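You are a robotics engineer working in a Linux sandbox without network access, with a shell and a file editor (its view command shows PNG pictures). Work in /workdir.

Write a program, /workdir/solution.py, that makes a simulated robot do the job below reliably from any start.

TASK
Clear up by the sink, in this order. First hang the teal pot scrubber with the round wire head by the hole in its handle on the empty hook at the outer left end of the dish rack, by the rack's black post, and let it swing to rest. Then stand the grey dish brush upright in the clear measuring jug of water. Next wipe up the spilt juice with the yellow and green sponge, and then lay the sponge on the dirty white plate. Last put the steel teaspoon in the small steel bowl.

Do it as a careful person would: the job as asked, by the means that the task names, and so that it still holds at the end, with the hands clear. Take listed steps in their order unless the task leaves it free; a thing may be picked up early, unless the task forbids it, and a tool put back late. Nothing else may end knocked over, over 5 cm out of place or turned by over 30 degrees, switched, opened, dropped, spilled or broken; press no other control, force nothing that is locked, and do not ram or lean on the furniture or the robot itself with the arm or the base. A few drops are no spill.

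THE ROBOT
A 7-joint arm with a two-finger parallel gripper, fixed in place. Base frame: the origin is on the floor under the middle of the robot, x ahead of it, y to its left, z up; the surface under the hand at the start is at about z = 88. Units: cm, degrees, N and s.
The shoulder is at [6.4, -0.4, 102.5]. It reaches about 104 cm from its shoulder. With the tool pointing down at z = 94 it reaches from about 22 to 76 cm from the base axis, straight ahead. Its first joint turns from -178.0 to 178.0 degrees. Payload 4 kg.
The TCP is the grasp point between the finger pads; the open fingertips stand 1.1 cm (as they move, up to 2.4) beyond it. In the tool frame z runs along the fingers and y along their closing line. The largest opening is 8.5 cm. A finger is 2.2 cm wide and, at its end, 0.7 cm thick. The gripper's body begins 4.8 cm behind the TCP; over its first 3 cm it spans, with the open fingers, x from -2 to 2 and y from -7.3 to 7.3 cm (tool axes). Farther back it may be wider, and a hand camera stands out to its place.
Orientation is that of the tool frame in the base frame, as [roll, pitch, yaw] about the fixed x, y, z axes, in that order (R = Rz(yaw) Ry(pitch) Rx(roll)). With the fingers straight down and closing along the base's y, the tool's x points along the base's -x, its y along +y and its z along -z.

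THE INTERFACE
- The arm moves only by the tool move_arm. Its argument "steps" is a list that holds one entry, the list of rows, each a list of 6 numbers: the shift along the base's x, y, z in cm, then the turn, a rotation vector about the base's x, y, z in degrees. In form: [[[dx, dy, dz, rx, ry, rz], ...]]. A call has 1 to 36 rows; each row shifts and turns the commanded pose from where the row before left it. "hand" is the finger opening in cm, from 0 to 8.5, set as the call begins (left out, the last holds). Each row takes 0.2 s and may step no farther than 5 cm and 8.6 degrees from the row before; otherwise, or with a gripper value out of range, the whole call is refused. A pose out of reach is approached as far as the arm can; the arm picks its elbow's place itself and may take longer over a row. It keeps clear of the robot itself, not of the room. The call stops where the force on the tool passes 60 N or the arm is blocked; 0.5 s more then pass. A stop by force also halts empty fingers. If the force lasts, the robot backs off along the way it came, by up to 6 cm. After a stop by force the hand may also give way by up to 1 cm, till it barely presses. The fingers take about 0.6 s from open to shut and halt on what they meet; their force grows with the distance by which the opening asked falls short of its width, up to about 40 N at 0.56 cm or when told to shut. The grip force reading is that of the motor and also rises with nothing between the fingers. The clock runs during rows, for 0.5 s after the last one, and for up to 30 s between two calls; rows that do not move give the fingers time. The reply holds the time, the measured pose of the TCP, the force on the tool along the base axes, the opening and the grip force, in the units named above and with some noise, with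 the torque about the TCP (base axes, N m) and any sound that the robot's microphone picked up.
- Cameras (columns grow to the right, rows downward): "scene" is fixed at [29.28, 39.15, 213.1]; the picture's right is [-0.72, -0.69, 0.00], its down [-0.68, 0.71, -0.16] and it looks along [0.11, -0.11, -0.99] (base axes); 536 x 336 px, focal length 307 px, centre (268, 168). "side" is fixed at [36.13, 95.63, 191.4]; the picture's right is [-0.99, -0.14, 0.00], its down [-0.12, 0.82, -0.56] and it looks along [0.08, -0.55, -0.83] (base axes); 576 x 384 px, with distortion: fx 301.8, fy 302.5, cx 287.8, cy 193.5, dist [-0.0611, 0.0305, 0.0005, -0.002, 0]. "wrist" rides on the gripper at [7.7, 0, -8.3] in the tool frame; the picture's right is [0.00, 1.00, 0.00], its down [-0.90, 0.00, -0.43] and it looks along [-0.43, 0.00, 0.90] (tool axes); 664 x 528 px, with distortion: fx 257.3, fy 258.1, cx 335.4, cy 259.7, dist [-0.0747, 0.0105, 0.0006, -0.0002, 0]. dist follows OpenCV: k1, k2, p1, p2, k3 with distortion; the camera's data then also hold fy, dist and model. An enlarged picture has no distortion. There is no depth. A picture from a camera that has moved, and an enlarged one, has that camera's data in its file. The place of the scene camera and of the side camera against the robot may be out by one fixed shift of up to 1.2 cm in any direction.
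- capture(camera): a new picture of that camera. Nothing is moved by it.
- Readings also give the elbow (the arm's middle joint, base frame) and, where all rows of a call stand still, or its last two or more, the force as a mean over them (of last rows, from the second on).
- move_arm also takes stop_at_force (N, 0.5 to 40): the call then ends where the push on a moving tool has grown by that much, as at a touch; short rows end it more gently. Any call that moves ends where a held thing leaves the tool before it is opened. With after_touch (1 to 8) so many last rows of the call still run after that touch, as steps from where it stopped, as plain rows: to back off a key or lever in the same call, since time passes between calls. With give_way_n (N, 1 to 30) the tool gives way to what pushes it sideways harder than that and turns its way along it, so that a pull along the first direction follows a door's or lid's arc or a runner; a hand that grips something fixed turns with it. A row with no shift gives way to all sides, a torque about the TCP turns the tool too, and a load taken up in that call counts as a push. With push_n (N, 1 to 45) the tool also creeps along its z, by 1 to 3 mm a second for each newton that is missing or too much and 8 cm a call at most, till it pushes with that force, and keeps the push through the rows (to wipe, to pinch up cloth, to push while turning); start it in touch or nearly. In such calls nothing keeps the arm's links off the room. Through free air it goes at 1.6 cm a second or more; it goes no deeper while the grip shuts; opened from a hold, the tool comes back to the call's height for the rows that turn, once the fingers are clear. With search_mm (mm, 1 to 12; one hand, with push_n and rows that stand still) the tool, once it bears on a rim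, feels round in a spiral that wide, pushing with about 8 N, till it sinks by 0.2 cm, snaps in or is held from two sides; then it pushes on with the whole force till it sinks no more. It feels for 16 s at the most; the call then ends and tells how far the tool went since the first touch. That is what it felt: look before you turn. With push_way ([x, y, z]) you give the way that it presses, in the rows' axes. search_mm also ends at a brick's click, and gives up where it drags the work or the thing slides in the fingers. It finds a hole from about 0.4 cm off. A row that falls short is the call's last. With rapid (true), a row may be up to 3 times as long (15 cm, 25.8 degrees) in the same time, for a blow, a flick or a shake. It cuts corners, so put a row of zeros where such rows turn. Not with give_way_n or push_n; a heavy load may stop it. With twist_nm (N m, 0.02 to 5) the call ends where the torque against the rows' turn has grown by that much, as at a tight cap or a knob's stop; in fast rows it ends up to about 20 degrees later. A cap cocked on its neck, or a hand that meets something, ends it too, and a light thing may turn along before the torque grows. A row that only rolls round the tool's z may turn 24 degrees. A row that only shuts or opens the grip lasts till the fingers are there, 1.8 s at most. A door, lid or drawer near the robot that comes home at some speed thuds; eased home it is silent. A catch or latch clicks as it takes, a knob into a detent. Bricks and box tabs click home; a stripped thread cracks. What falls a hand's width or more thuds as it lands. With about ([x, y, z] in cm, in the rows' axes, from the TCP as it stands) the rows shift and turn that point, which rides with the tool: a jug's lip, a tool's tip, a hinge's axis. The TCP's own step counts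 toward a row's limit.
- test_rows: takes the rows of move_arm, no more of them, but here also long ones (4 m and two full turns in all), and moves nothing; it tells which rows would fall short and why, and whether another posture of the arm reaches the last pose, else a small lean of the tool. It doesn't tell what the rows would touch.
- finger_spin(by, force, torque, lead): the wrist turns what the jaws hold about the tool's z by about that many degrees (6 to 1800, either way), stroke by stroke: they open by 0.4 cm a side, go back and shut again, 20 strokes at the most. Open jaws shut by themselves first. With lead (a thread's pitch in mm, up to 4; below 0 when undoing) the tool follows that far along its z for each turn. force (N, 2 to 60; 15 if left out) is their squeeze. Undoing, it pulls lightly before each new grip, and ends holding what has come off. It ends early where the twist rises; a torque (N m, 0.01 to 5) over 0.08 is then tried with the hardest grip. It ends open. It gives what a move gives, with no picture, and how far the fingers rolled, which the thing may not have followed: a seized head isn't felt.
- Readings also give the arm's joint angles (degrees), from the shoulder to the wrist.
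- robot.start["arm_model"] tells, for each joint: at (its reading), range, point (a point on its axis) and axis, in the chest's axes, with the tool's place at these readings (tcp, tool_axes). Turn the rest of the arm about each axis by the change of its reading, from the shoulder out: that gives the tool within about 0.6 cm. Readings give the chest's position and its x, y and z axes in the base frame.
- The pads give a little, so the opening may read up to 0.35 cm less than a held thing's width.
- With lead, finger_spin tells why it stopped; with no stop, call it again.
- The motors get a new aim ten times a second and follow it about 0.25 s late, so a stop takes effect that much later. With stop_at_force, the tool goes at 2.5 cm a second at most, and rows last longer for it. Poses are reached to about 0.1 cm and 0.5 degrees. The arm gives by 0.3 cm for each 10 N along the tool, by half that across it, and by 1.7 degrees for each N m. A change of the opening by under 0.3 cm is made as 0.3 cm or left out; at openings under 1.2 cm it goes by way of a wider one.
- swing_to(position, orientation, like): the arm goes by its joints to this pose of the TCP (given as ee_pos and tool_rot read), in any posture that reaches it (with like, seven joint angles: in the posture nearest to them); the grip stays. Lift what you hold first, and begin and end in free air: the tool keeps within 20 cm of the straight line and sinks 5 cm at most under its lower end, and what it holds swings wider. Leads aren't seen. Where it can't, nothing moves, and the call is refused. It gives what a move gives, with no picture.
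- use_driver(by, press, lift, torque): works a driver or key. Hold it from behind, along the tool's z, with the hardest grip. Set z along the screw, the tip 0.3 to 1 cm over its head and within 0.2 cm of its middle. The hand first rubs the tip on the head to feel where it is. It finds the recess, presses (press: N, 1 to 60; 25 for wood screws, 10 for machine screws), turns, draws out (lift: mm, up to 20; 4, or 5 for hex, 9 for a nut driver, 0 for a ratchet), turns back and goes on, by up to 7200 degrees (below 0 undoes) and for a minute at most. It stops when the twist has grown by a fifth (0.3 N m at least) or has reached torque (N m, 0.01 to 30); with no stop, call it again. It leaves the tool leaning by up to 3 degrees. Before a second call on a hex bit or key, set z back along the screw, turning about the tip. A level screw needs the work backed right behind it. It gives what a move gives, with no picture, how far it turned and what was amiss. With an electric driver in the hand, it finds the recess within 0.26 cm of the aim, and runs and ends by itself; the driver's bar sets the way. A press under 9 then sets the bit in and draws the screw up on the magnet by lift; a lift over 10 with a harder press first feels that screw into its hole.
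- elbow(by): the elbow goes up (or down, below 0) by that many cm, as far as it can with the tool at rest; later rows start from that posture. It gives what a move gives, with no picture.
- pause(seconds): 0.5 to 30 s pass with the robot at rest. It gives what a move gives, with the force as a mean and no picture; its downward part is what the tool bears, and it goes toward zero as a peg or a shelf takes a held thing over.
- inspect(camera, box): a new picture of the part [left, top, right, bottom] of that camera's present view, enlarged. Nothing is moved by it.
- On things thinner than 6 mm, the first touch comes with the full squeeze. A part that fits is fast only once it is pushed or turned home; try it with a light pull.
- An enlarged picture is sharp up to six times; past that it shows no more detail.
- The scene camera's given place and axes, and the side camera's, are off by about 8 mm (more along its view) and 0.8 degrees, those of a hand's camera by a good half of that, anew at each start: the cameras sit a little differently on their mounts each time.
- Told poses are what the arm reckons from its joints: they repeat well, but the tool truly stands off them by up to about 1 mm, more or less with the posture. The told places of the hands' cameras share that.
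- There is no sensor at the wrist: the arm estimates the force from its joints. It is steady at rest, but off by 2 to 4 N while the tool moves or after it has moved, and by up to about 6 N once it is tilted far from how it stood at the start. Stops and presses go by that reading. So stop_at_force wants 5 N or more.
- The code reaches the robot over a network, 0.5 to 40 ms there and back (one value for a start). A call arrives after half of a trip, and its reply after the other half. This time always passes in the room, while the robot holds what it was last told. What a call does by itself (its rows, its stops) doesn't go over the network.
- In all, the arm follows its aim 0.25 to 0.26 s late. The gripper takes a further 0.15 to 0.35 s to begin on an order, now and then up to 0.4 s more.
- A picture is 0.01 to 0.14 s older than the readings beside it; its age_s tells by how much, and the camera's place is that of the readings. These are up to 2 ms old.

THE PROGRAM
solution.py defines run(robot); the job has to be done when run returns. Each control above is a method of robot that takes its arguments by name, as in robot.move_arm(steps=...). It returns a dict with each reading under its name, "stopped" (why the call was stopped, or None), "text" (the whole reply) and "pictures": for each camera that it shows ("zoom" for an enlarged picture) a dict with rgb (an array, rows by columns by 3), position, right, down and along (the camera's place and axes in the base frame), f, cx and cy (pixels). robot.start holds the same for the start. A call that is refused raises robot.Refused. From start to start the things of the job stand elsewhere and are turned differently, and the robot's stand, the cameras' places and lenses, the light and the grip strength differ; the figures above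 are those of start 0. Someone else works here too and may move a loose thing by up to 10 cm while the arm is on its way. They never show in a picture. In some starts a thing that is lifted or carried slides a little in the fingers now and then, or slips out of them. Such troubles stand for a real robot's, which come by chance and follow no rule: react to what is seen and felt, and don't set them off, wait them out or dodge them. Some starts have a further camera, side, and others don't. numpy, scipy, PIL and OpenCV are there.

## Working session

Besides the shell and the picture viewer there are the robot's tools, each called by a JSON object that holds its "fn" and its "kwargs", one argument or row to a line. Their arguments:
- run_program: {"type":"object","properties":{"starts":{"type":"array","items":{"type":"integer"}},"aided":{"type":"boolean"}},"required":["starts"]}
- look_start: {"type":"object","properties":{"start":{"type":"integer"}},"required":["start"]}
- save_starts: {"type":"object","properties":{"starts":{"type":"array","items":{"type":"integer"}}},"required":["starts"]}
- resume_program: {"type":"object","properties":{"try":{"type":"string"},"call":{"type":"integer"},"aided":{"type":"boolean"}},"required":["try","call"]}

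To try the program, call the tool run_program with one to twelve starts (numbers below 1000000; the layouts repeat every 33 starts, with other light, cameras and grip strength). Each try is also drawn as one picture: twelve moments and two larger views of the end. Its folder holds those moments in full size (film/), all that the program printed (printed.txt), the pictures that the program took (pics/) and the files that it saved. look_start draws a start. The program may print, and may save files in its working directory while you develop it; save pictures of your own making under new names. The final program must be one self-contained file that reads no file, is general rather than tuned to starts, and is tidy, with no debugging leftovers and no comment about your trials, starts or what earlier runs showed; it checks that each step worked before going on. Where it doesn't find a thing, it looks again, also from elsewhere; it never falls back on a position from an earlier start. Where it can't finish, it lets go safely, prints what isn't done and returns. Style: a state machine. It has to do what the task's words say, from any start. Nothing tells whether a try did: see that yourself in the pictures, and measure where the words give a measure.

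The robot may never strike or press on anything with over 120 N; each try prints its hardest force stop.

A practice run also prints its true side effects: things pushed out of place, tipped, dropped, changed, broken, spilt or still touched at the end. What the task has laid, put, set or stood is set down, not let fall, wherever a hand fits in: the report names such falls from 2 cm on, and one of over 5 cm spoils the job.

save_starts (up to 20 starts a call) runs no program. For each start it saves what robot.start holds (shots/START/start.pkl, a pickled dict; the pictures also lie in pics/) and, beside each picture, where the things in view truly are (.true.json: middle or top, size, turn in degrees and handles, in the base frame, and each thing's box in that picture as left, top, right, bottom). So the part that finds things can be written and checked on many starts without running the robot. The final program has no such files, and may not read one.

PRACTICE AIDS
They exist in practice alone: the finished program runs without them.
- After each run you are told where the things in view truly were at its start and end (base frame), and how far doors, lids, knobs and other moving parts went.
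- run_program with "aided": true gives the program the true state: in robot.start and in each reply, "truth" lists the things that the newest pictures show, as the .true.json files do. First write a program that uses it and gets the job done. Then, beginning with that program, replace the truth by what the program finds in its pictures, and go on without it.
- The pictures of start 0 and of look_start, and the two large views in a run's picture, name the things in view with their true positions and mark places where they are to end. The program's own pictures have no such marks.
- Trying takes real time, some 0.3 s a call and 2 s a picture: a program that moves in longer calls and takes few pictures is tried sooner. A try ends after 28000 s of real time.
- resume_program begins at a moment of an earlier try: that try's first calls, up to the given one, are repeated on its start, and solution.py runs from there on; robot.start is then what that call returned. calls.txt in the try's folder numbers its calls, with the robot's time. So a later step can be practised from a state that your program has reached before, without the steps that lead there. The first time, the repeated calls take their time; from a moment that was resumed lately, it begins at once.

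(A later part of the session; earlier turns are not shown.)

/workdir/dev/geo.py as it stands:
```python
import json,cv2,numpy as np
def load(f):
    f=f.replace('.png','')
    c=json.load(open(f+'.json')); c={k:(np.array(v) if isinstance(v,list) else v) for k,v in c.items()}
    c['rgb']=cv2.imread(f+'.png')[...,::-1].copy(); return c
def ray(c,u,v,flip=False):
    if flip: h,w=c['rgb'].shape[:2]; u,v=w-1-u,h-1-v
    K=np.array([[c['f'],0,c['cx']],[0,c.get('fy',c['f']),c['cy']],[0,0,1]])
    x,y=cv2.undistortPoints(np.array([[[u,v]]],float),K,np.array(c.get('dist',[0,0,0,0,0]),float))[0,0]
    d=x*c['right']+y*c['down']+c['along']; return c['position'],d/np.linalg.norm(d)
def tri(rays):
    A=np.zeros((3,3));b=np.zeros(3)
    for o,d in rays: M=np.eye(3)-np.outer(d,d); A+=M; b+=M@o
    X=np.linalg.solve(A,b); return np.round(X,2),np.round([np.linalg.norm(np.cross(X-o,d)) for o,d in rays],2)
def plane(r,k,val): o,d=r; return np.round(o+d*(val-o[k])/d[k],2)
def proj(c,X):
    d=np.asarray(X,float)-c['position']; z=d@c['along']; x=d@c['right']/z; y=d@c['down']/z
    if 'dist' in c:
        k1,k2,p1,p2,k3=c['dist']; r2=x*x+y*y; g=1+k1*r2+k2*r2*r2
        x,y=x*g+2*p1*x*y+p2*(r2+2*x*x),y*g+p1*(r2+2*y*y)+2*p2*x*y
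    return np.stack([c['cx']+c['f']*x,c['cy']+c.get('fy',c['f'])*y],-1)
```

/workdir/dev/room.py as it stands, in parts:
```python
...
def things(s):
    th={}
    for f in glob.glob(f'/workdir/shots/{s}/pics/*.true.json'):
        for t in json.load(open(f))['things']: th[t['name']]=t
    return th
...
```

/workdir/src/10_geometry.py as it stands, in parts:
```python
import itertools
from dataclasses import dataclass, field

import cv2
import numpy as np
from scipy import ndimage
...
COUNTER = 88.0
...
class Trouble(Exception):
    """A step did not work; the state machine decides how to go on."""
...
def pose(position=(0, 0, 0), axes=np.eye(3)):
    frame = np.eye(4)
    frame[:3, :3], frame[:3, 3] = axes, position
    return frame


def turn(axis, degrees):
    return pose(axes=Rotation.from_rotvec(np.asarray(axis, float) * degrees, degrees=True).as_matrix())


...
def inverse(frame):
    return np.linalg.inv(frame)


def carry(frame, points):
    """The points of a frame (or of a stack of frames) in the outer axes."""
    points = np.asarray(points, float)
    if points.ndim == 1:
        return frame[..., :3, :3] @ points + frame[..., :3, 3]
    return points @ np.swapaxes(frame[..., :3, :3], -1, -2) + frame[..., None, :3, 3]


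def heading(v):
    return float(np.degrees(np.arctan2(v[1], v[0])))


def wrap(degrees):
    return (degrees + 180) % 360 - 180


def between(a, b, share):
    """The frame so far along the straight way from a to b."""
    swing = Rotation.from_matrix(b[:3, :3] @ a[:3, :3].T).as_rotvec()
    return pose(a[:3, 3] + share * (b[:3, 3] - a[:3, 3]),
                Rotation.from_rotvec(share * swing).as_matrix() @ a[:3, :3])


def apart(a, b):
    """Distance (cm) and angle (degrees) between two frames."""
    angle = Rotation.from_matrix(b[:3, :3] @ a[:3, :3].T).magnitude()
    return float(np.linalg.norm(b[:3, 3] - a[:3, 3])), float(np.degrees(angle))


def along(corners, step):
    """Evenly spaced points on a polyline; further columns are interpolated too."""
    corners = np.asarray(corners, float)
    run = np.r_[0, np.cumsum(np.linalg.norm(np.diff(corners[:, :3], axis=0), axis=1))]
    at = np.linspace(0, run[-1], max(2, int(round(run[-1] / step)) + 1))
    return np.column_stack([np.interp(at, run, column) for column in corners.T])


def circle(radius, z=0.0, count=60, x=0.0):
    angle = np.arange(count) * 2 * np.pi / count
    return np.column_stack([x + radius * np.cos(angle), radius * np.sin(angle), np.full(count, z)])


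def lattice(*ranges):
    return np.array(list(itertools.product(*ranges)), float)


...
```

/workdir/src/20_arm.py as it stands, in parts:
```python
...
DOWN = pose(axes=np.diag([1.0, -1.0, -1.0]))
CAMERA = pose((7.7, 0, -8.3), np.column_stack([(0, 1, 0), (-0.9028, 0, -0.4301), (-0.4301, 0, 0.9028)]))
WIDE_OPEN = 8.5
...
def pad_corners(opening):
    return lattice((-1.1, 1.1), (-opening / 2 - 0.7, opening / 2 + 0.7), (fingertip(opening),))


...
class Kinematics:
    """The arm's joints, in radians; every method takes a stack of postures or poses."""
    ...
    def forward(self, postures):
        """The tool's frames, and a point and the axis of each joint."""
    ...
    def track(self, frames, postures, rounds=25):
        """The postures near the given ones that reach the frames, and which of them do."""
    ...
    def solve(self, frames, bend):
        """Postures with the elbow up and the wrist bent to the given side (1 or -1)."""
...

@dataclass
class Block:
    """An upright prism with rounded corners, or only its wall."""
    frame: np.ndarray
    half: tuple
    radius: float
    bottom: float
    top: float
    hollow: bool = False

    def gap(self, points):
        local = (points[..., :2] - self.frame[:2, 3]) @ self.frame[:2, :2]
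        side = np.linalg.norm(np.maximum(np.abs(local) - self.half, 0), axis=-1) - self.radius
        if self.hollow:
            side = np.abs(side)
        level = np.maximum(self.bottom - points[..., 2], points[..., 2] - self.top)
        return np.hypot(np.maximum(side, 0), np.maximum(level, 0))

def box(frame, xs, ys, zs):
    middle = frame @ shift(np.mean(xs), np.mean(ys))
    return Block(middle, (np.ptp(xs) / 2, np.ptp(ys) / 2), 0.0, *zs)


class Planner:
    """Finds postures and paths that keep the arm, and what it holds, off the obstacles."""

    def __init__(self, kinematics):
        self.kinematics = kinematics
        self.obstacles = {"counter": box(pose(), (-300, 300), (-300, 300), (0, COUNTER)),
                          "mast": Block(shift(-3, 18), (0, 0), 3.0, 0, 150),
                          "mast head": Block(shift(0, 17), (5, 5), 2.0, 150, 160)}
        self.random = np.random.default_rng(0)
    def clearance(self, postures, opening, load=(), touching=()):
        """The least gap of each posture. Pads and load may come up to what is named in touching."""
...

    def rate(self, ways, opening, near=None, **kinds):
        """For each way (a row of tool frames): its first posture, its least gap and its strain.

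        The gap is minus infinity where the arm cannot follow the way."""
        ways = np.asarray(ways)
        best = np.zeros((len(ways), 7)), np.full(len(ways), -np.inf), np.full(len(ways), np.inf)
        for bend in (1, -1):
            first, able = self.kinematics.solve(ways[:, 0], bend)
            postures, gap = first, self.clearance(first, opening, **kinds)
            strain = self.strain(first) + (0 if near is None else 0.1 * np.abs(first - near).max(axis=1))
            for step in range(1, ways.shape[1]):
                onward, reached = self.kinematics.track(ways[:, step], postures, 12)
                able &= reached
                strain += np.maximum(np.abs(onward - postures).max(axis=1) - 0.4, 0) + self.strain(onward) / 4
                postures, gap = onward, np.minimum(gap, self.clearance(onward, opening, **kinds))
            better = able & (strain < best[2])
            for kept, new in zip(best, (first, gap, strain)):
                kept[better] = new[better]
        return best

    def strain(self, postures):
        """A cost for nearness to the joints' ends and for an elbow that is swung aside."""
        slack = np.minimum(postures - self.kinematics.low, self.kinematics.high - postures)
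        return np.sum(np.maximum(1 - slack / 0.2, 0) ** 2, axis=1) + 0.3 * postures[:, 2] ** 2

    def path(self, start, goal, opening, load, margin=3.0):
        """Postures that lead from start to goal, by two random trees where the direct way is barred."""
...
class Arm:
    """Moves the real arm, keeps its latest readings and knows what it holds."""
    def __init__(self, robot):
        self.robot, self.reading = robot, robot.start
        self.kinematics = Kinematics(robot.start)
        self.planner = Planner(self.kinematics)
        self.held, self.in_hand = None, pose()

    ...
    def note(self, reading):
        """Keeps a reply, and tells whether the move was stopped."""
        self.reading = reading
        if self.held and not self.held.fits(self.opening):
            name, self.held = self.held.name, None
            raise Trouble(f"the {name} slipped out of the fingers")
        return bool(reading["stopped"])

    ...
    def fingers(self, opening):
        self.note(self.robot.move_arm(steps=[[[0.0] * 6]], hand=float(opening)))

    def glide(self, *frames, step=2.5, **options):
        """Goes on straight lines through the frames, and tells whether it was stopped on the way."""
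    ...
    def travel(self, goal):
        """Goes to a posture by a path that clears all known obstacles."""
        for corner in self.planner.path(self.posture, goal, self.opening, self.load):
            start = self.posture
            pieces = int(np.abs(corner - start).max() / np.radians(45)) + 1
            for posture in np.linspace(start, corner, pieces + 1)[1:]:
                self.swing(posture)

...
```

{"fn": "run_program", "kwargs": {
  "starts": [0,16,17],
  "aided": true
}}

```text
start 0: the program ran to its end; ended at 53 s after 32 calls; force stops 0; side effects: sponge was laid on the spill, not wiped over it; picture: runs/016_start0/film.png
truly, at the start (base frame, cm): pot scrubber middle [36.5, 17.9, 89.4], turned 0.0 degrees; can opener hook top [86.0, 8.0, 116.7], turned -90.0 degrees; dish brush middle [62.5, 47.2, 90.0], turned 1.0 degrees; sponge middle [55.0, 39.5, 89.6]; lunch plate middle [35.2, 64.2, 89.0], turned -67.0 degrees; teaspoon middle [28.4, 32.8, 88.7], turned -78.0 degrees; steel bowl middle [81.5, -5.0, 90.7], turned -90.0 degrees; plastic beaker middle [64.5, 29.6, 97.7], turned -90.0 degrees
truly, at the end (base frame, cm): pot scrubber middle [36.5, 17.9, 89.4], turned 0.0 degrees; can opener hook top [86.0, 8.0, 116.7], turned -90.0 degrees; dish brush middle [57.1, -0.6, 99.1], turned 69.0 degrees; jug top [58.2, 2.3, 88.4], turned -157.0 degrees; sponge middle [55.0, 39.5, 89.6]; lunch plate middle [35.2, 64.2, 89.0], turned -67.0 degrees; teaspoon middle [28.4, 32.8, 88.7], turned -78.0 degrees; steel bowl middle [81.5, -5.0, 90.7], turned -90.0 degrees; measuring jug middle [56.9, 1.7, 95.2], turned -157.0 degrees; patterned bowl middle [79.6, -5.9, 127.3], turned 94.0 degrees; tap spout middle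 [79.2, -29.5, 114.0], turned to 0.0 degrees (shut 0.0, open 35.0); marbled dish middle [80.3, -11.8, 128.6], turned 96.0 degrees; rice bowl middle [79.6, -1.9, 128.1], turned -66.0 degrees; potato masher middle [87.2, -0.6, 111.8], turned -90.0 degrees; ginger grater middle [89.6, -13.1, 114.7], turned -90.0 degrees; salt spoon middle [72.1, 20.7, 97.6], turned -115.0 degrees
truly, parts that move: spray bottle trigger turns from 0 (shut) to 20 (open) degrees: -0 at the start, -0 to -0 on the way, -0 at the end; cutlery drawer slides from 0 (shut) to 420 (open) mm: 0 at the start, 0 to 0 on the way, 0 at the end; tap spout turns from 0 (shut) to 35 (open) degrees: 0 at the start, 0 to 0 on the way, 0 at the end
best 9 of 36 able 25 gap 7.0 strain 0.09 [ -2.  25.   0.  66. -10.  89.  93.]
   measuring jug {'centre': [56.9, 1.7, 95.2], 'yaw': -157.0, 'tilt': 0, 'foot_top_z': [88.0, 102.5]}
best 2 of 3 able 3 gap 3.1 strain 0.25 [  65.   35.    0.   84. -133.  -52.   89.]
touch False
width 2.48 39.9
   dish brush {'centre': [58.0, 47.1, 98.4], 'yaw': 1.0, 'tilt': 0, 'foot_top_z': [96.4, 100.4]}
(0, 0.0, 22)
best 22 of 34 able 14 gap 5.3 strain 0.45 [-25.  24.   0.  54. -51. 101. -97.]
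   dish brush {'centre': [56.9, -1.1, 100.7], 'yaw': 69.0, 'tilt': 112, 'foot_top_z': [88.4, 113.1]}
   measuring jug {'centre': [56.9, 1.7, 95.2], 'yaw': -157.0, 'tilt': 0, 'foot_top_z': [88.0, 102.5]}
touch False [0.01 0.01 0.16] [-4.4, -3.5, -0.4]
   dish brush {'centre': [56.9, -1.1, 100.0], 'yaw': 69.0, 'tilt': 112, 'foot_top_z': [87.7, 112.4]}
   dish brush {'centre': [57.1, -0.6, 99.1], 'yaw': 69.0, 'tilt': 122, 'foot_top_z': [87.4, 110.7]}
   dish brush {'centre': [57.1, -0.6, 99.1], 'yaw': 69.0, 'tilt': 122, 'foot_top_z': [87.4, 110.7]}
   dish brush {'centre': [57.1, -0.6, 99.1], 'yaw': 69.0, 'tilt': 122, 'foot_top_z': [87.4, 110.7]}
   measuring jug {'centre': [56.9, 1.7, 95.2], 'yaw': -157.0, 'tilt': 0, 'foot_top_z': [88.0, 102.5]}

start 16: the program ran to its end; ended at 56 s after 33 calls; force stops 0; side effects: sponge was laid on the spill, not wiped over it; picture: runs/016_start16/film.png
truly, at the start (base frame, cm): pot scrubber middle [36.5, 17.9, 89.4], turned 0.0 degrees; can opener hook top [86.0, 8.0, 116.7], turned -90.0 degrees; dish brush middle [62.5, 47.2, 90.0], turned 1.0 degrees; sponge middle [55.0, 39.5, 89.6]; lunch plate middle [33.4, 63.5, 89.0], turned -154.0 degrees; teaspoon middle [27.1, 29.8, 88.7], turned -103.0 degrees; steel bowl middle [81.5, -5.0, 90.7], turned -90.0 degrees
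truly, at the end (base frame, cm): pot scrubber middle [36.5, 17.9, 89.4], turned 0.0 degrees; can opener hook top [86.0, 8.0, 116.7], turned -90.0 degrees; dish brush middle [51.6, -2.2, 99.7], turned 111.0 degrees; sponge middle [55.0, 39.5, 89.6]; lunch plate middle [33.4, 63.5, 89.0], turned -154.0 degrees; teaspoon middle [27.1, 29.8, 88.7], turned -103.0 degrees; steel bowl middle [81.5, -5.0, 90.7], turned -90.0 degrees; measuring jug middle [51.7, -0.9, 95.2], turned -51.0 degrees; patterned bowl middle [79.6, -5.9, 127.3], turned 94.0 degrees; rice bowl middle [79.6, -1.9, 128.1], turned -66.0 degrees; marbled dish middle [80.3, -11.8, 128.6], turned 96.0 degrees; salt spoon middle [72.1, 20.7, 97.6], turned -115.0 degrees; salt jar lid middle [72.1, 20.7, 98.3], turned -90.0 degrees; potato masher middle [87.2, -0.6, 111.8], turned -90.0 degrees; salt jar middle [72.1, 20.7, 93.2], turned -90.0 degrees; plastic beaker middle [64.5, 29.6, 97.7], turned -90.0 degrees
truly, parts that move: cutlery drawer slides from 0 (shut) to 420 (open) mm: 0 at the start, 0 to 0 on the way, 0 at the end; tea drawer slides from 0 (shut) to 420 (open) mm: 0 at the start, 0 to 0 on the way, 0 at the end; kettle switch turns from 0 (shut) to 14 (open) degrees: 0 at the start, 0 to 0 on the way, 0 at the end; spray bottle trigger turns from 0 (shut) to 20 (open) degrees: -0 at the start, -0 to -0 on the way, -0 at the end; tap spout turns from 0 (shut) to 35 (open) degrees: 0 at the start, 0 to 0 on the way, 0 at the end
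best 6 of 36 able 25 gap 9.3 strain 0.11 [-1. 18.  0. 76. -9. 81. 62.]
   measuring jug {'centre': [51.7, -1.0, 95.2], 'yaw': -51.0, 'tilt': 0, 'foot_top_z': [88.0, 102.5]}
best 2 of 3 able 3 gap 3.1 strain 0.23 [  65.   35.    0.   84. -133.  -52.   89.]
touch False
width 2.48 36.3
   dish brush {'centre': [58.0, 47.1, 98.3], 'yaw': 1.0, 'tilt': 1, 'foot_top_z': [96.2, 100.4]}
(180, 1.3, 16.5)
best 15 of 34 able 20 gap 4.7 strain 0.41 [  33.   14.    0.   68. -130. -102.  -89.]
   dish brush {'centre': [52.6, -3.7, 101.6], 'yaw': 113.0, 'tilt': 74, 'foot_top_z': [89.1, 114.2]}
   measuring jug {'centre': [51.7, -1.0, 95.2], 'yaw': -51.0, 'tilt': 0, 'foot_top_z': [88.0, 102.5]}
STOPPED stopped in row 5: the force on the tool changed by as much as was asked; the commanded pose now lies on the row's line, as far along as the tool got 2.48 [53.3, -5.17, 109.28] 46.1
touch True [ 0.11 -0.04  0.34] [1.3, -0.9, -0.4]
   dish brush {'centre': [52.5, -3.6, 100.7], 'yaw': 113.0, 'tilt': 72, 'foot_top_z': [88.2, 113.2]}
   dish brush {'centre': [51.6, -2.2, 99.7], 'yaw': 111.0, 'tilt': 59, 'foot_top_z': [87.9, 111.6]}
   dish brush {'centre': [51.6, -2.2, 99.7], 'yaw': 111.0, 'tilt': 59, 'foot_top_z': [87.9, 111.6]}
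   dish brush {'centre': [51.6, -2.2, 99.7], 'yaw': 111.0, 'tilt': 59, 'foot_top_z': [87.9, 111.6]}
   measuring jug {'centre': [51.7, -0.9, 95.2], 'yaw': -51.0, 'tilt': 0, 'foot_top_z': [88.0, 102.5]}

start 17: the program ran to its end; ended at 51 s after 32 calls; force stops 0; side effects: sponge was laid on the spill, not wiped over it; picture: runs/016_start17/film.png
truly, at the start (base frame, cm): pot scrubber middle [36.5, 17.9, 89.4], turned 0.0 degrees; can opener hook top [86.0, 8.0, 116.7], turned -90.0 degrees; dish brush middle [62.5, 47.2, 90.0], turned 1.0 degrees; sponge middle [55.0, 39.5, 89.6]; lunch plate middle [48.2, 64.5, 89.0], turned -3.0 degrees; teaspoon middle [30.0, 37.6, 88.7], turned -128.0 degrees; steel bowl middle [81.6, -5.0, 90.7], turned -90.0 degrees; plastic beaker middle [64.5, 29.6, 97.7], turned -90.0 degrees
truly, at the end (base frame, cm): pot scrubber middle [36.5, 17.9, 89.4], turned 0.0 degrees; can opener hook top [86.0, 8.0, 116.7], turned -90.0 degrees; dish brush middle [55.1, -4.3, 99.7], turned 112.0 degrees; sponge middle [55.0, 39.5, 89.6]; lunch plate middle [48.2, 64.5, 89.0], turned -3.0 degrees; teaspoon middle [30.0, 37.6, 88.7], turned -128.0 degrees; steel bowl middle [81.6, -5.0, 90.7], turned -90.0 degrees; measuring jug middle [55.8, -2.0, 95.2], turned -5.0 degrees; patterned bowl middle [79.6, -5.9, 127.3], turned 94.0 degrees; rice bowl middle [79.6, -1.8, 128.1], turned -66.0 degrees; marbled dish middle [80.3, -11.8, 128.6], turned 96.0 degrees; potato masher middle [87.2, -0.6, 111.8], turned -90.0 degrees; salt spoon middle [72.1, 20.7, 97.6], turned -115.0 degrees; salt jar lid middle [72.1, 20.7, 98.3], turned -90.0 degrees; tap spout middle [79.2, -29.5, 114.0], turned to 0.0 degrees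 (shut 0.0, open 35.0); ginger grater middle [89.6, -13.1, 114.7], turned -90.0 degrees
truly, parts that move: cutlery drawer slides from 0 (shut) to 420 (open) mm: 0 at the start, 0 to 0 on the way, 0 at the end; spray bottle trigger turns from 0 (shut) to 20 (open) degrees: -0 at the start, -0 to -0 on the way, -0 at the end; kettle lid turns from 0 (shut) to 82 (open) degrees: -0 at the start, -0 to -0 on the way, -0 at the end; tea drawer slides from 0 (shut) to 420 (open) mm: 0 at the start, 0 to 0 on the way, 0 at the end; kettle switch turns from 0 (shut) to 14 (open) degrees: 0 at the start, 0 to 0 on the way, 0 at the end; tap spout turns from 0 (shut) to 35 (open) degrees: 0 at the start, 0 to 0 on the way, 0 at the end
best 9 of 36 able 25 gap 7.0 strain 0.09 [ -2.  25.   0.  66. -10.  90.  93.]
   measuring jug {'centre': [55.8, -2.0, 95.2], 'yaw': -5.0, 'tilt': 0, 'foot_top_z': [88.0, 102.5]}
best 2 of 3 able 3 gap 3.1 strain 0.25 [  65.   35.    0.   84. -133.  -52.   89.]
touch False
width 2.48 21.0
   dish brush {'centre': [58.1, 47.1, 98.4], 'yaw': 1.0, 'tilt': 1, 'foot_top_z': [96.4, 100.4]}
(180, 1.7, 15)
best 9 of 34 able 20 gap 6.4 strain 0.40 [  28.   17.    0.   64. -129.  -98.  -85.]
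   dish brush {'centre': [56.1, -6.0, 101.2], 'yaw': 117.0, 'tilt': 78, 'foot_top_z': [88.6, 113.8]}
   measuring jug {'centre': [55.8, -2.0, 95.2], 'yaw': -5.0, 'tilt': 0, 'foot_top_z': [88.0, 102.5]}
STOPPED stopped in row 5: the force on the tool changed by as much as was asked; the commanded pose now lies on the row's line, as far along as the tool got 2.48 [56.69, -7.08, 109.54] 41.5
touch True [-0.09 -0.05  0.43] [0.1, -0.5, -0.3]
   dish brush {'centre': [56.2, -6.0, 100.9], 'yaw': 114.0, 'tilt': 77, 'foot_top_z': [88.2, 113.5]}
   dish brush {'centre': [55.1, -4.3, 99.7], 'yaw': 112.0, 'tilt': 59, 'foot_top_z': [87.8, 111.6]}
   dish brush {'centre': [55.1, -4.3, 99.7], 'yaw': 112.0, 'tilt': 59, 'foot_top_z': [87.8, 111.6]}
   dish brush {'centre': [55.1, -4.3, 99.7], 'yaw': 112.0, 'tilt': 59, 'foot_top_z': [87.8, 111.6]}
   measuring jug {'centre': [55.8, -2.0, 95.2], 'yaw': -5.0, 'tilt': 0, 'foot_top_z': [88.0, 102.5]}
```

```bash
cd /workdir && cat >> dev/geo.py <<'E'
def rect(c,centre,half,res,z=88.0,yaw=0):
    n=int(2*half/res); g=(np.arange(n)-n/2+.5)*res; a=np.radians(yaw)
    U,V=np.meshgrid(g,g); P=np.stack([centre[0]-V*np.cos(a)+U*np.sin(a),centre[1]-V*np.sin(a)-U*np.cos(a),U*0+z],-1)
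    uv=proj(c,P).astype(np.float32); return cv2.remap(c['rgb'],uv[...,0],uv[...,1],cv2.INTER_LINEAR)
E
python - <<'E'
import sys; sys.path.insert(0,'dev')
from geo import *
ims=[np.clip((rect(load(f'runs/014_start0/pics/{n}_wrist'),(43,38),9,0.06).astype(float)-90)*2.5,0,255).astype(np.uint8) for n in ('044','055','069','076','082')]
top=np.hstack(ims)[...,::-1]
h=[cv2.resize(cv2.imread(f'runs/004_start0/pics/{n}_zoom.png'),(500,398)) for n in ('021','025','028')]
cv2.imwrite('view/a.png',np.vstack([top,np.hstack(h)]))
for n in ('021','025','028'):
    c=load(f'runs/004_start0/pics/{n}_zoom'); print(c['position'],c['f'])
E
```

```text
[ 68.35  24.03 118.39] 1319.9
[ 71.79  26.76 118.66] 1319.9
[ 66.97  16.64 116.93] 1318.7
```

View /workdir/view/a.png

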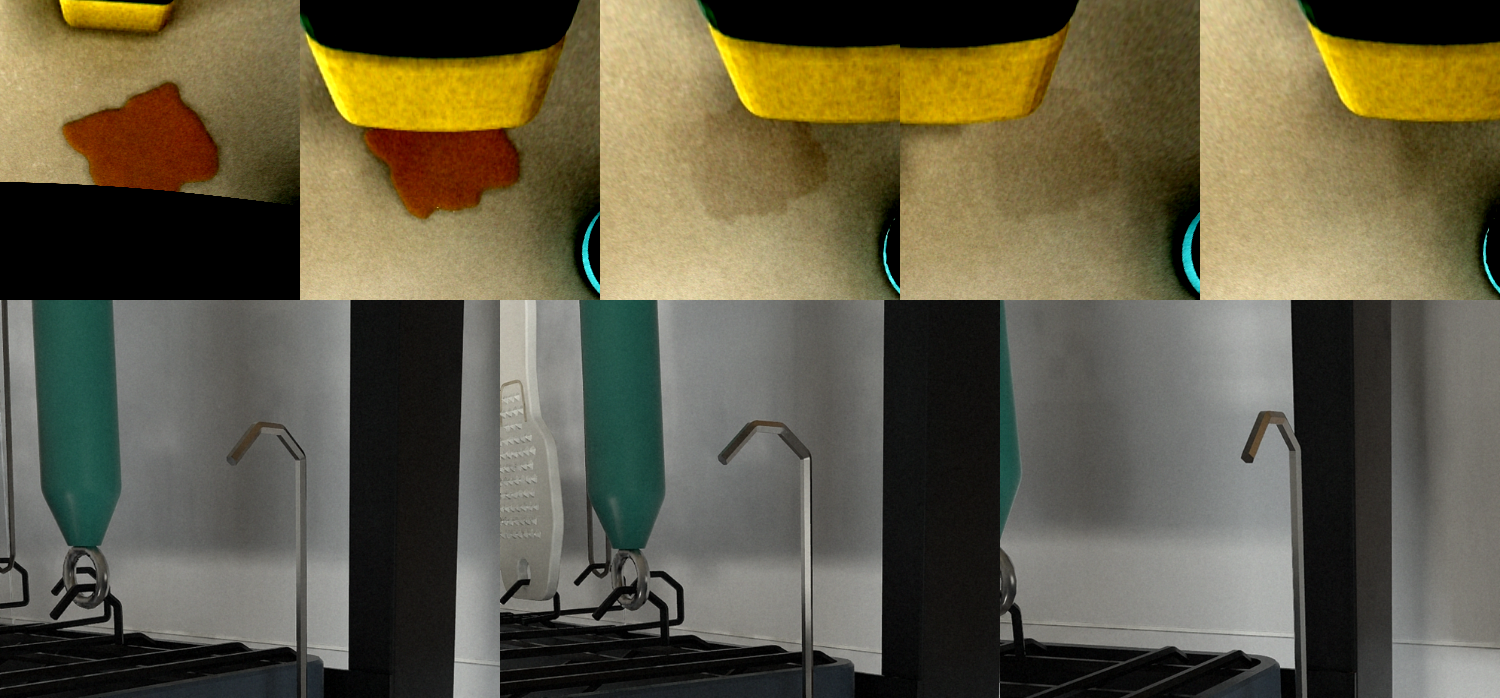

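```bash
cd /workdir && python - <<'E'
s=open('src/10_geometry.py').read()
s=s.replace("from dataclasses import dataclass, field\n","from dataclasses import dataclass\nfrom enum import Enum, auto\nfrom functools import cached_property\n")
open('src/10_geometry.py','w').write(s)
s=open('src/20_arm.py').read()
old=s[s.index('    def rate('):s.index('    def strain(')]
new='''    def rate(self, ways, near, opening, load=(), touching=()):
        """The first posture and the cost of each way (a row of tool frames); infinite where it is barred."""
        ways = np.asarray(ways)
        firsts, costs = np.zeros((len(ways), 7)), np.full(len(ways), np.inf)
        for bend in (1, -1):
            first, able = self.kinematics.solve(ways[:, 0], bend)
            alive = np.flatnonzero(able)
            postures, gap, cost = first[alive], np.inf, 0.2 * np.abs(first[alive] - near).max(axis=1)
            for step in range(ways.shape[1]):
                if not len(alive):
                    break
                onward, able = self.kinematics.track(ways[alive, step], postures, 12)
                cost += np.maximum(np.abs(onward - postures).max(axis=1) - 0.9, 0) + self.strain(onward) / 2
                gap = np.minimum(gap, self.clearance(onward, opening, load, touching))
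                able &= gap > -0.4
                alive, postures, gap, cost = alive[able], onward[able], gap[able], cost[able]
            cost = cost + 0.15 * np.maximum(3.5 - gap, 0) ** 2
            better = cost < costs[alive]
            firsts[alive[better]], costs[alive[better]] = first[alive[better]], cost[better]
        return firsts, costs

'''
s=s.replace(old,new)
s=s.replace('''class Planner:''','''@dataclass
class Balls:
    balls: np.ndarray

    def gap(self, points):
        return (np.linalg.norm(points[..., None, :] - self.balls[:, :3], axis=-1) - self.balls[:, 3]).min(axis=-1)


@dataclass
class Several:
    parts: tuple

    def gap(self, points):
        return np.min([part.gap(points) for part in self.parts], axis=0)


class Planner:''')
open('src/20_arm.py','w').write(s)
E
cat > src/30_things.py <<'E'


# ---------------------------------------------------------------- the things and the ways to handle them

@dataclass(frozen=True, eq=False)
class Utensil:
    """A thing to be picked up. Its frame lies on the counter, with x toward its working end."""
    name: str
    balls: np.ndarray
    width: float            # where it is gripped
    height: float           # of the gripped part over the counter
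    widths: tuple           # finger openings at which it is held
    spots: tuple            # places along x to grip it, the best first
    tilts: tuple            # of the fingers toward the working end, the best first
    leans: tuple            # of the fingers to the side
    sides: tuple            # where the hand's camera is: 0 over the working end, 180 over the other
    floor: float = 0.2      # the fingertips' gap to the counter
    squeeze: float = 0.0    # the opening asked for when gripping

    @property
    def opening(self):
        return min(self.width + 2.4, WIDE_OPEN)

    def fits(self, opening):
        return self.widths[0] < opening < self.widths[1]

    def balls_in(self, frame):
        return np.column_stack([carry(frame, self.balls[:, :3]), self.balls[:, 3]])

    def obstacle(self, frame):
        return Balls(self.balls_in(frame))

    def grasps(self, any_hold=False):
        """Tool frames in the thing's frame and their costs; with any_hold, also those that only serve to shift it."""
        choices = (self.spots, self.tilts, self.leans, self.sides)
        if any_hold:
            choices = (np.unique([*self.spots, -self.spots[0] / 2]), range(-45, 46, 15), self.leans, (0, 180))
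        frames, costs = [], []
        for spot, tilt, lean, side in lattice(*choices):
            frame = turn(X, lean) @ turn(Y, -tilt) @ DOWN @ turn(Z, side)
            corners = np.vstack([pad_corners(self.width + 1.5 * (lean != 0)), pad_corners(self.width)])
            z = self.floor - carry(frame, corners)[:, 2].min()
            x, y = frame[:2, 2] * (self.height - z) / frame[2, 2]
            frames.append(shift(spot - x, -y, z) @ frame)
            costs.append(abs(spot - self.spots[0]) / 8 + abs(tilt - self.tilts[0]) / 60 + abs(lean) / 12)
        return np.array(frames), np.array(costs)


@dataclass(frozen=True, eq=False)
class Vessel:
    """A round thing that takes a utensil. Its frame lies on the counter under its middle, x toward any handle."""
    name: str
    radius: float
    height: float
    hollow: bool = False
    spout_to_handle: tuple = ()

    def obstacle(self, frame):
        levels = (COUNTER, COUNTER + self.height)
        parts = [Block(frame, (0, 0), self.radius, *levels, self.hollow)]
        if self.spout_to_handle:
            parts.append(box(frame, self.spout_to_handle, (-1.5, 1.5), levels))
        return Several(parts)


SCRUBBER = Utensil("pot scrubber", np.vstack([along([(0, 0, 0.4, 1.15), (15, 0, 0.4, 1.2)], 2), (19.2, 0, 1.4, 3.5)]),
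                   width=2.5, height=0.4, widths=(1.2, 3.2), floor=0.12,
                   spots=(9.3,), tilts=(0, -8, 8), leans=(0,), sides=(180,))
BRUSH = Utensil("dish brush", along([(-11.7, 0, 0.6, 0.9), (-7, 0, 1.3, 1.25), (5, 0, 3, 1), (7.5, 0, 2.1, 2.1),
                                     (10, 0, 2, 2.5)], 2),
                width=2.5, height=1.3, widths=(0.9, 3.2),
                spots=(-6.5, -8.5), tilts=(45, 38, 52), leans=(0, -8, 8), sides=(0,))
SPONGE = Utensil("sponge", lattice((-2.9, 0, 2.9), (-1.4, 1.4), (1.6,), (1.8,)),
                 width=6.0, height=2.0, widths=(4.3, 6.6), floor=0.9, squeeze=4.3,
                 spots=(0,), tilts=(0, 15, -15, 25, -25, 35, -35, 45, -45), leans=(0, -6, 6), sides=(0, 180))
SPOON = Utensil("teaspoon", np.vstack([along([(-6.5, 0, 0.5, 0.6), (2, 0, 0.7, 0.5)], 1.5), (4.8, 0, 0.7, 1.6)]),
                width=0.8, height=0.7, widths=(0.15, 1.6), floor=0.1,
                spots=(-2.5, -4), tilts=(0, 15, -15, 30), leans=(0,), sides=(0, 180))
JUG = Vessel("measuring jug", 6.0, 14.5, spout_to_handle=(-8.2, 10))
PLATE = Vessel("plate", 10.0, 2.0)
BOWL = Vessel("steel bowl", 6.6, 5.3, hollow=True)

HOOK_WIRE = np.array([(0, 0, 0), (0.9, 0, -0.79), (1.78, 0, -0.79), (2.48, 0, -0.16), (2.48, 0, 3.5)])
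HOOK_ON_RACK = shift(14.8, 0.8, 29.3)
HOLE = shift(z=0.4)


def furniture(rack):
    """The dish rack and what is built round it. Its frame lies on the counter at the free end of its foot."""
    def part(xs, ys, zs):
        return box(rack, xs, ys, COUNTER + np.array(zs))

    return {"wall": part((27.5, 60), (-200, 200), (0, 150)),
            "cupboard": part((-7, 30), (-200, 200), (64, 150)),
            "shelf": part((-1.5, 24), (-80, -0.6), (34, 64)),
            "foot": part((0, 24), (-1, 1), (0, 2.6)),
            "post": part((20.3, 24), (-1, 1), (0, 57)),
            "hanging utensils": part((15.8, 24), (-70, -4.5), (13, 34)),
            "tap": part((-6.5, 24), (-39, -33), (0, 34))}


def backed(frames, distance, rise=0.0):
    """Tool frames drawn back along the fingers, and raised."""
    return shift(z=rise) @ frames @ shift(z=-distance)


def on_hook(hook, x, z, pitch, yaw=0.0):
    """The scrubber's frame with its hole at this place from the hook's tip, and its head swung out by pitch."""
    return hook @ shift(x, 0, z) @ turn(Z, yaw) @ turn(Y, 90 + pitch) @ turn(X, 180) @ inverse(HOLE)


def hanging_ways(hook):
    """Scrubber frames that lead its hole over the tip and down the wire, and their costs."""
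    choices = lattice((20, 16, 12), (0, -8, 8))
    ways = [[on_hook(hook, -3, 1.1, pitch, yaw), on_hook(hook, -0.33, 0.1, pitch, yaw),
             on_hook(hook, 0.45, -0.39, pitch, yaw), on_hook(hook, 0.9, -0.7, pitch - 4, yaw),
             on_hook(hook, 1.3, -0.8, 8, yaw), on_hook(hook, 1.3, -1.25, 8, yaw)] for pitch, yaw in choices]
    return np.array(ways), (20 - choices[:, 0]) / 15 + np.abs(choices[:, 1]) / 15


def in_jug(jug, side, roll, offset, height, lean):
    """The brush's frame, head down in the jug and leaning to a side."""
    return jug @ turn(Z, side) @ shift(offset, 0, height) @ turn(Y, 90 + lean) @ turn(X, roll) @ shift(-10, 0, -2)


def standing_ways(jug):
    """Brush frames from over the jug to leaning on its rim, away from the spout, and their costs."""
    choices, ways = lattice(range(-105, 106, 35), range(0, 360, 30), (35, 20)), []
    for side, roll, slant in choices:
        over = in_jug(jug, side, roll, 0, JUG.height + 7, 0)
        ways.append([over @ shift(10, 0, 2) @ turn(Y, -slant) @ shift(-10, 0, -2), over,
                     in_jug(jug, side, roll, 0, 5, 0), in_jug(jug, side, roll, -0.3, 3.0, 21)])
    return np.array(ways), np.abs(choices[:, 1] - 180) / 600 + (35 - choices[:, 2]) / 40


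def in_bowl(bowl, side, roll=0.0, offset=3.0, slope=31):
    """The spoon's frame with its tip on the bowl's bottom and its handle over the rim."""
    return bowl @ turn(Z, side) @ shift(offset, 0, 0.8) @ turn(Y, slope) @ shift(-6.3, 0, -0.5) @ turn(X, roll)


def putting_ways(bowl):
    """Spoon frames from over the bowl down into it, and their costs."""
    choices = lattice(range(0, 360, 15), range(-45, 46, 15), (0, 1))
    lying = np.array([in_bowl(bowl, side, roll, 3 - 1.5 * steep, 31 + 8 * steep) for side, roll, steep in choices])
    ways = np.stack([shift(z=rise) @ lying for rise in (BOWL.height + 2.5, 3, 0)], axis=1)
    return ways, np.abs(choices[:, 1]) / 150 + choices[:, 2] / 5


def laying_ways(spots, height=0.0, pitch=15):
    """Frames of a thing lying flat, from over the spots down onto them and turned every way, and their costs."""
    ways = [[shift(*spot[:2], COUNTER + height + rise) @ turn(Z, yaw) for rise in (9, 0)]
            for spot in spots for yaw in range(0, 360, pitch)]
    return np.array(ways), np.zeros(len(ways))


def wiping_ways(spill):
    """Sponge frames for strokes to and fro in two lanes that cover the spill's points, and their costs."""
    ways = []
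    for yaw in range(0, 360, 15):
        axes = shift(*spill.mean(axis=0)) @ turn(Z, yaw)
        local = carry(inverse(axes), spill)[:, :2]
        middle, half = (local.max(axis=0) + local.min(axis=0)) / 2, np.ptp(local, axis=0) / 2
        lane, stroke = max(half[0] - 3, 0.5), max(half[1] + 0.5, 3)
        ways.append([axes @ shift(*middle) @ shift(x * lane, y * stroke, z)
                     for x, y, z in ((0, 0, 9), (0, 0, 0), (-1, -1, 0), (-1, 1, 0), (1, 1, 0), (1, -1, 0))])
    return np.array(ways), np.zeros(len(ways))


def views(point, distances, holding):
    """Tool frames from which the hand's camera sees a point clear of the fingers, and their costs."""
    choices = lattice(range(0, 360, 45), range(-135, 136, 45), (0, 20, 40), distances)
    choices = choices[(choices[:, 2] > 0) | (choices[:, 0] == 0)]
    aim = turn(X, -24) @ turn(Y, -18) if holding else turn(X, -10)
    frames = [shift(*point) @ turn(Z, azimuth) @ turn(Y, -slant) @ DOWN @ turn(Z, 90 + roll + 180 * (slant == 0 == roll))
              @ shift(z=-distance) @ aim @ inverse(CAMERA) for azimuth, roll, slant, distance in choices]
    return np.array(frames)[:, None], choices[:, 2] / 50 + np.abs(choices[:, 3] - distances[0]) / 30
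E
cat > src/50_job.py <<'E'


# ---------------------------------------------------------------- the job

class State(Enum):
    SURVEY = auto()
    FIND_HOOK = auto()
    PICK = auto()
    SHIFT = auto()
    HANG = auto()
    STAND = auto()
    WIPE = auto()
    LAY = auto()
    PUT = auto()
    CHECK = auto()
    RECOVER = auto()
    GIVE_UP = auto()
    PARK = auto()
    DONE = auto()


@dataclass(frozen=True)
class Step:
    words: str
    utensil: Utensil
    state: State
    vessel: Vessel = None


STEPS = (Step("hang the pot scrubber on the hook", SCRUBBER, State.HANG),
         Step("stand the dish brush in the jug", BRUSH, State.STAND, JUG),
         Step("wipe up the juice", SPONGE, State.WIPE),
         Step("lay the sponge on the plate", SPONGE, State.LAY, PLATE),
         Step("put the teaspoon in the bowl", SPOON, State.PUT, BOWL))
TRIES_PER_STEP = 8


class Job:
    """The state machine: each state is the method of its name, and returns the state that follows."""

    def __init__(self, robot):
        self.arm = Arm(robot)
        self.planner = self.arm.planner
        self.sight = Sight(robot, self.arm)
        self.left, self.troubles = list(STEPS), 0
        self.places = {}
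        self.rack = self.hook = self.spill = self.home = None

    @property
    def step(self):
        return self.left[0]

    def run(self):
        state = State.SURVEY
        while state is not State.DONE:
            try:
                state = getattr(self, state.name.lower())()
            except (Trouble, self.arm.robot.Refused) as trouble:
                print(f"{state.name.lower()}: {trouble}")
                self.troubles += 1
                if state in (State.GIVE_UP, State.PARK):
                    state = State.DONE
                else:
                    state = State.RECOVER if self.troubles < TRIES_PER_STEP else State.GIVE_UP
        for step in self.left:
            print(f"not done: {step.words}")

    # ------------------------------------------------------------ finding things

    def settle(self, thing, frame):
        """Notes where a thing is, or with None that this is not known."""
        self.places[thing] = frame
        self.planner.obstacles.pop(thing.name, None)
        if frame is not None:
            self.planner.obstacles[thing.name] = thing.obstacle(frame)

    def overlook(self, bearing):
        """A picture straight down from over the counter, at this bearing from where the scene camera aims."""
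        base = shift(*self.arm.kinematics.points[0][:2]) @ turn(Z, self.sight.aim + bearing)
        frames = [[base @ shift(reach, 0, COUNTER + height) @ turn(Y, -25) @ DOWN]
                  for reach, height in lattice((38, 32), (38, 44))]
        self.arm.travel(self.choose(frames, np.arange(4) / 4, self.arm.load)[1])
        return self.sight.picture()

    def look_at(self, point, distances=(32, 38, 45), avoid=()):
        """A picture of a point from a free place nearby, well away from the camera places to avoid."""
        frames, costs = views(point, distances, self.arm.held is not None)
        for place in avoid:
            costs = costs + 3 * (np.linalg.norm((frames[:, 0] @ CAMERA)[:, :3, 3] - place, axis=1) < 12)
        self.arm.travel(self.choose(frames, costs, self.arm.load)[1])
        return self.sight.picture()

    def find(self, thing, near=None):
        """Looks for a thing from here, then from two places by its last one, then all over the counter."""
        near = self.places.get(thing) if near is None else near
        self.settle(thing, None) if isinstance(thing, Utensil) else None
        frame, tried = None, []
        if near is not None:
            frame = self.sight.locate(thing, [self.sight.picture()], near)
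            while frame is None and len(tried) < 2:
                picture = self.look_at(shift(z=3)[:3, 3] + near[:3, 3], avoid=tried)
                tried.append(picture.place)
                frame = self.sight.locate(thing, [picture], near)
        for bearing in (0, -30, 25, -55, 50):
            if frame is None:
                frame = self.sight.locate(thing, [self.overlook(bearing)])
        if frame is None:
            raise Trouble(f"the {thing.name} is nowhere to be seen")
        self.settle(thing, frame)
        return frame

    def survey(self):
        """Finds the rack, the things and the clutter from over the counter."""
        self.arm.fingers(WIDE_OPEN)
        pictures = [self.overlook(bearing) for bearing in (22, -8, -38)]
        self.home = self.arm.posture
        self.rack = self.sight.rack(pictures)
        for bearing in (-65, 50, -95, 80):
            if self.rack is None:
                pictures.append(self.overlook(bearing))
                self.rack = self.sight.rack(pictures)
        if self.rack is None:
            raise Trouble("the dish rack is nowhere to be seen")
        self.planner.obstacles.update(furniture(self.rack))
        for thing in (SCRUBBER, BRUSH, SPONGE, SPOON, JUG, PLATE, BOWL):
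            self.settle(thing, self.sight.locate(thing, pictures))
        self.planner.obstacles["clutter"] = self.sight.clutter(pictures, self.rack, self.places)
        self.spill = self.sight.spill(pictures)
        for vessel in (JUG, PLATE, BOWL):
            if self.places[vessel] is None:
                self.find(vessel)
        return State.FIND_HOOK

    def find_hook(self):
        """Measures the hook from three places, with the hand turned as it will be for hanging."""
        guess = self.rack @ HOOK_ON_RACK
        ready = on_hook(guess, -5, 1.5, 20) @ SCRUBBER.grasps()[0][0]
        pictures = []
        self.arm.fingers(1.5)
        for side in (9, 5, 1):
            offsets = lattice((0, -2, -4), (side, side - 1.5), (0, -1.5, 1.5))
            offsets[:, 1] += 1.5 * (self.troubles % 2)
            frames = [[shift(*(guess[:3, :3] @ offset)) @ ready] for offset in offsets]
            index, posture = self.choose(frames, np.linalg.norm(offsets - offsets[0], axis=1) / 6)
            self.arm.go(frames[index][0]) if pictures else self.arm.travel(posture)
            pictures.append(self.sight.enlarged(carry(guess, (1.2, 0, 0.8)), 5.0))
        self.hook = self.sight.hook(pictures, guess)
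        if self.hook is None:
            raise Trouble("the empty hook is not to be seen")
        self.planner.obstacles["hook"] = Balls(np.insert(carry(self.hook, along(HOOK_WIRE, 1)), 3, 0.3, axis=1))
        return self.step.state if self.arm.held else State.PICK

    # ------------------------------------------------------------ planning

    def choose(self, ways, costs, load=(), touching=(), opening=None):
        """The index and the first posture of the best of the tool's ways."""
        opening = self.arm.opening if opening is None else opening
        postures, more = self.planner.rate(ways, self.arm.posture, opening, load, touching)
        index = int(np.argmin(costs + more))
        if not np.isfinite(costs[index] + more[index]):
            raise Trouble("no clear way within reach")
        return index, postures[index]

    def goals(self, state):
        """The frames through which a held thing may be led in this state, their costs, and what it may touch."""
        if state is State.HANG:
            return *hanging_ways(self.hook), ("hook",)
        if state is State.STAND:
            return *standing_ways(self.places[JUG]), ("counter", JUG.name)
        if state is State.WIPE:
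            return *wiping_ways(self.spill), ("counter",)
        if state is State.LAY:
            return *laying_ways([self.places[PLATE][:3, 3]], 0.6), ("counter", PLATE.name)
        return *putting_ways(self.places[BOWL]), ("counter", BOWL.name)

    def rate_goals(self, utensil, in_hand, frames, costs, touching):
        """The tool's ways for these frames of a held thing, ending with the hand's retreat, and their rating."""
        ways = frames @ inverse(in_hand)
        ways = np.concatenate([ways, backed(ways[:, -1:], 7)], axis=1)
        postures, more = self.planner.rate(ways, self.arm.posture, utensil.width, utensil.balls_in(in_hand), touching)
        return postures, costs + more

    def rate_grasps(self, utensil, frames):
        ways = np.stack([backed(frames, 10), frames, backed(frames, 6, 4)], axis=1)
        return ways, *self.planner.rate(ways, self.arm.posture, utensil.opening, touching=("counter", PLATE.name))

    def plan_grasp(self, utensil, place):
        """A grasp that also serves for what follows, its first posture and the next state."""
        uses = [self.goals(step.state) for step in self.left if step.utensil is utensil]
        for any_hold in (False, True):
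            grasps, costs = utensil.grasps(any_hold)
            _, postures, more = self.rate_grasps(utensil, place @ grasps)
            costs, best, least = costs + more, None, np.inf
            for index in np.argsort(costs)[:16]:
                if costs[index] < least - 0.3:
                    total = costs[index] + sum(self.rate_goals(utensil, inverse(grasps[index]), *use)[1].min()
                                               for use in ([] if any_hold else uses))
                    if total < least:
                        best, least = index, total
            if best is not None:
                return grasps[best], postures[best], State.SHIFT if any_hold else self.step.state
        raise Trouble(f"the {utensil.name} cannot be gripped where it lies")

    # ------------------------------------------------------------ handling

    def pick(self):
        """Goes over the step's utensil, makes sure that it still lies there, grips it and lifts it."""
        utensil, arm = self.step.utensil, self.arm
        if self.places.get(utensil) is None:
            self.find(utensil)
        if self.step.state is State.WIPE and self.spill is None:
            self.spill = self.find_spill()
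        for _ in range(4):
            place = self.places[utensil]
            self.planner.obstacles.pop(utensil.name, None)
            grasp, posture, following = self.plan_grasp(utensil, place)
            self.settle(utensil, place)
            arm.travel(posture)
            arm.fingers(WIDE_OPEN)
            seen = self.find(utensil)
            if max(apart(arm.tool, backed(seen @ grasp, 10))) < 6 and apart(place, seen)[0] < 2:
                break
        else:
            raise Trouble(f"the {utensil.name} does not stay in one place")
        way = self.rate_grasps(utensil, (seen @ grasp)[None])[0][0]
        self.settle(utensil, None)
        arm.go(backed(way[1], 7), backed(way[1], 2.5), hand=utensil.opening)
        if arm.glide(way[1], step=0.3, stop_at_force=7):
            arm.go(backed(arm.tool, 0.15))
        arm.fingers(utensil.squeeze)
        arm.pause(0.5)
        self.places[utensil] = seen
        if not utensil.fits(arm.opening) or apart(arm.tool, way[1])[0] > 1.5:
            raise Trouble(f"the fingers missed the {utensil.name}")
        arm.held, arm.in_hand = utensil, inverse(arm.tool) @ seen
        arm.in_hand[1, 3] -= carry(arm.in_hand, (carry(inverse(seen), arm.tool[:3, 3])[0], 0, utensil.height))[1]
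        arm.go(shift(z=1.5) @ arm.tool, way[2], step=1.5)
        return following

    def approach(self):
        """Carries the held thing to its goal, looks at the goal and at the hold, and returns the frames to go on by."""
        arm, vessel = self.arm, self.step.vessel
        for _ in range(4):
            frames, costs, touching = self.goals(self.step.state)
            postures, costs = self.rate_goals(arm.held, arm.in_hand, frames, costs, touching)
            index = int(np.argmin(costs))
            if not np.isfinite(costs[index]):
                return None
            arm.travel(postures[index])
            way = frames[index]
            if vessel:
                before = self.places[vessel][:3, 3]
                way = shift(*(self.find(vessel)[:3, 3] - before)) @ way
            arm.in_hand = self.sight.hold(arm.held, arm.in_hand)
            distance, angle = apart(arm.tool, way[0] @ inverse(arm.in_hand))
            if distance < 2.5 and angle < 8:
                return way
        raise Trouble("the goal does not stay in one place")

    def lower(self, frame, beyond=0.3):
        """Sets the held thing down gently at this frame; tells whether something took its weight."""
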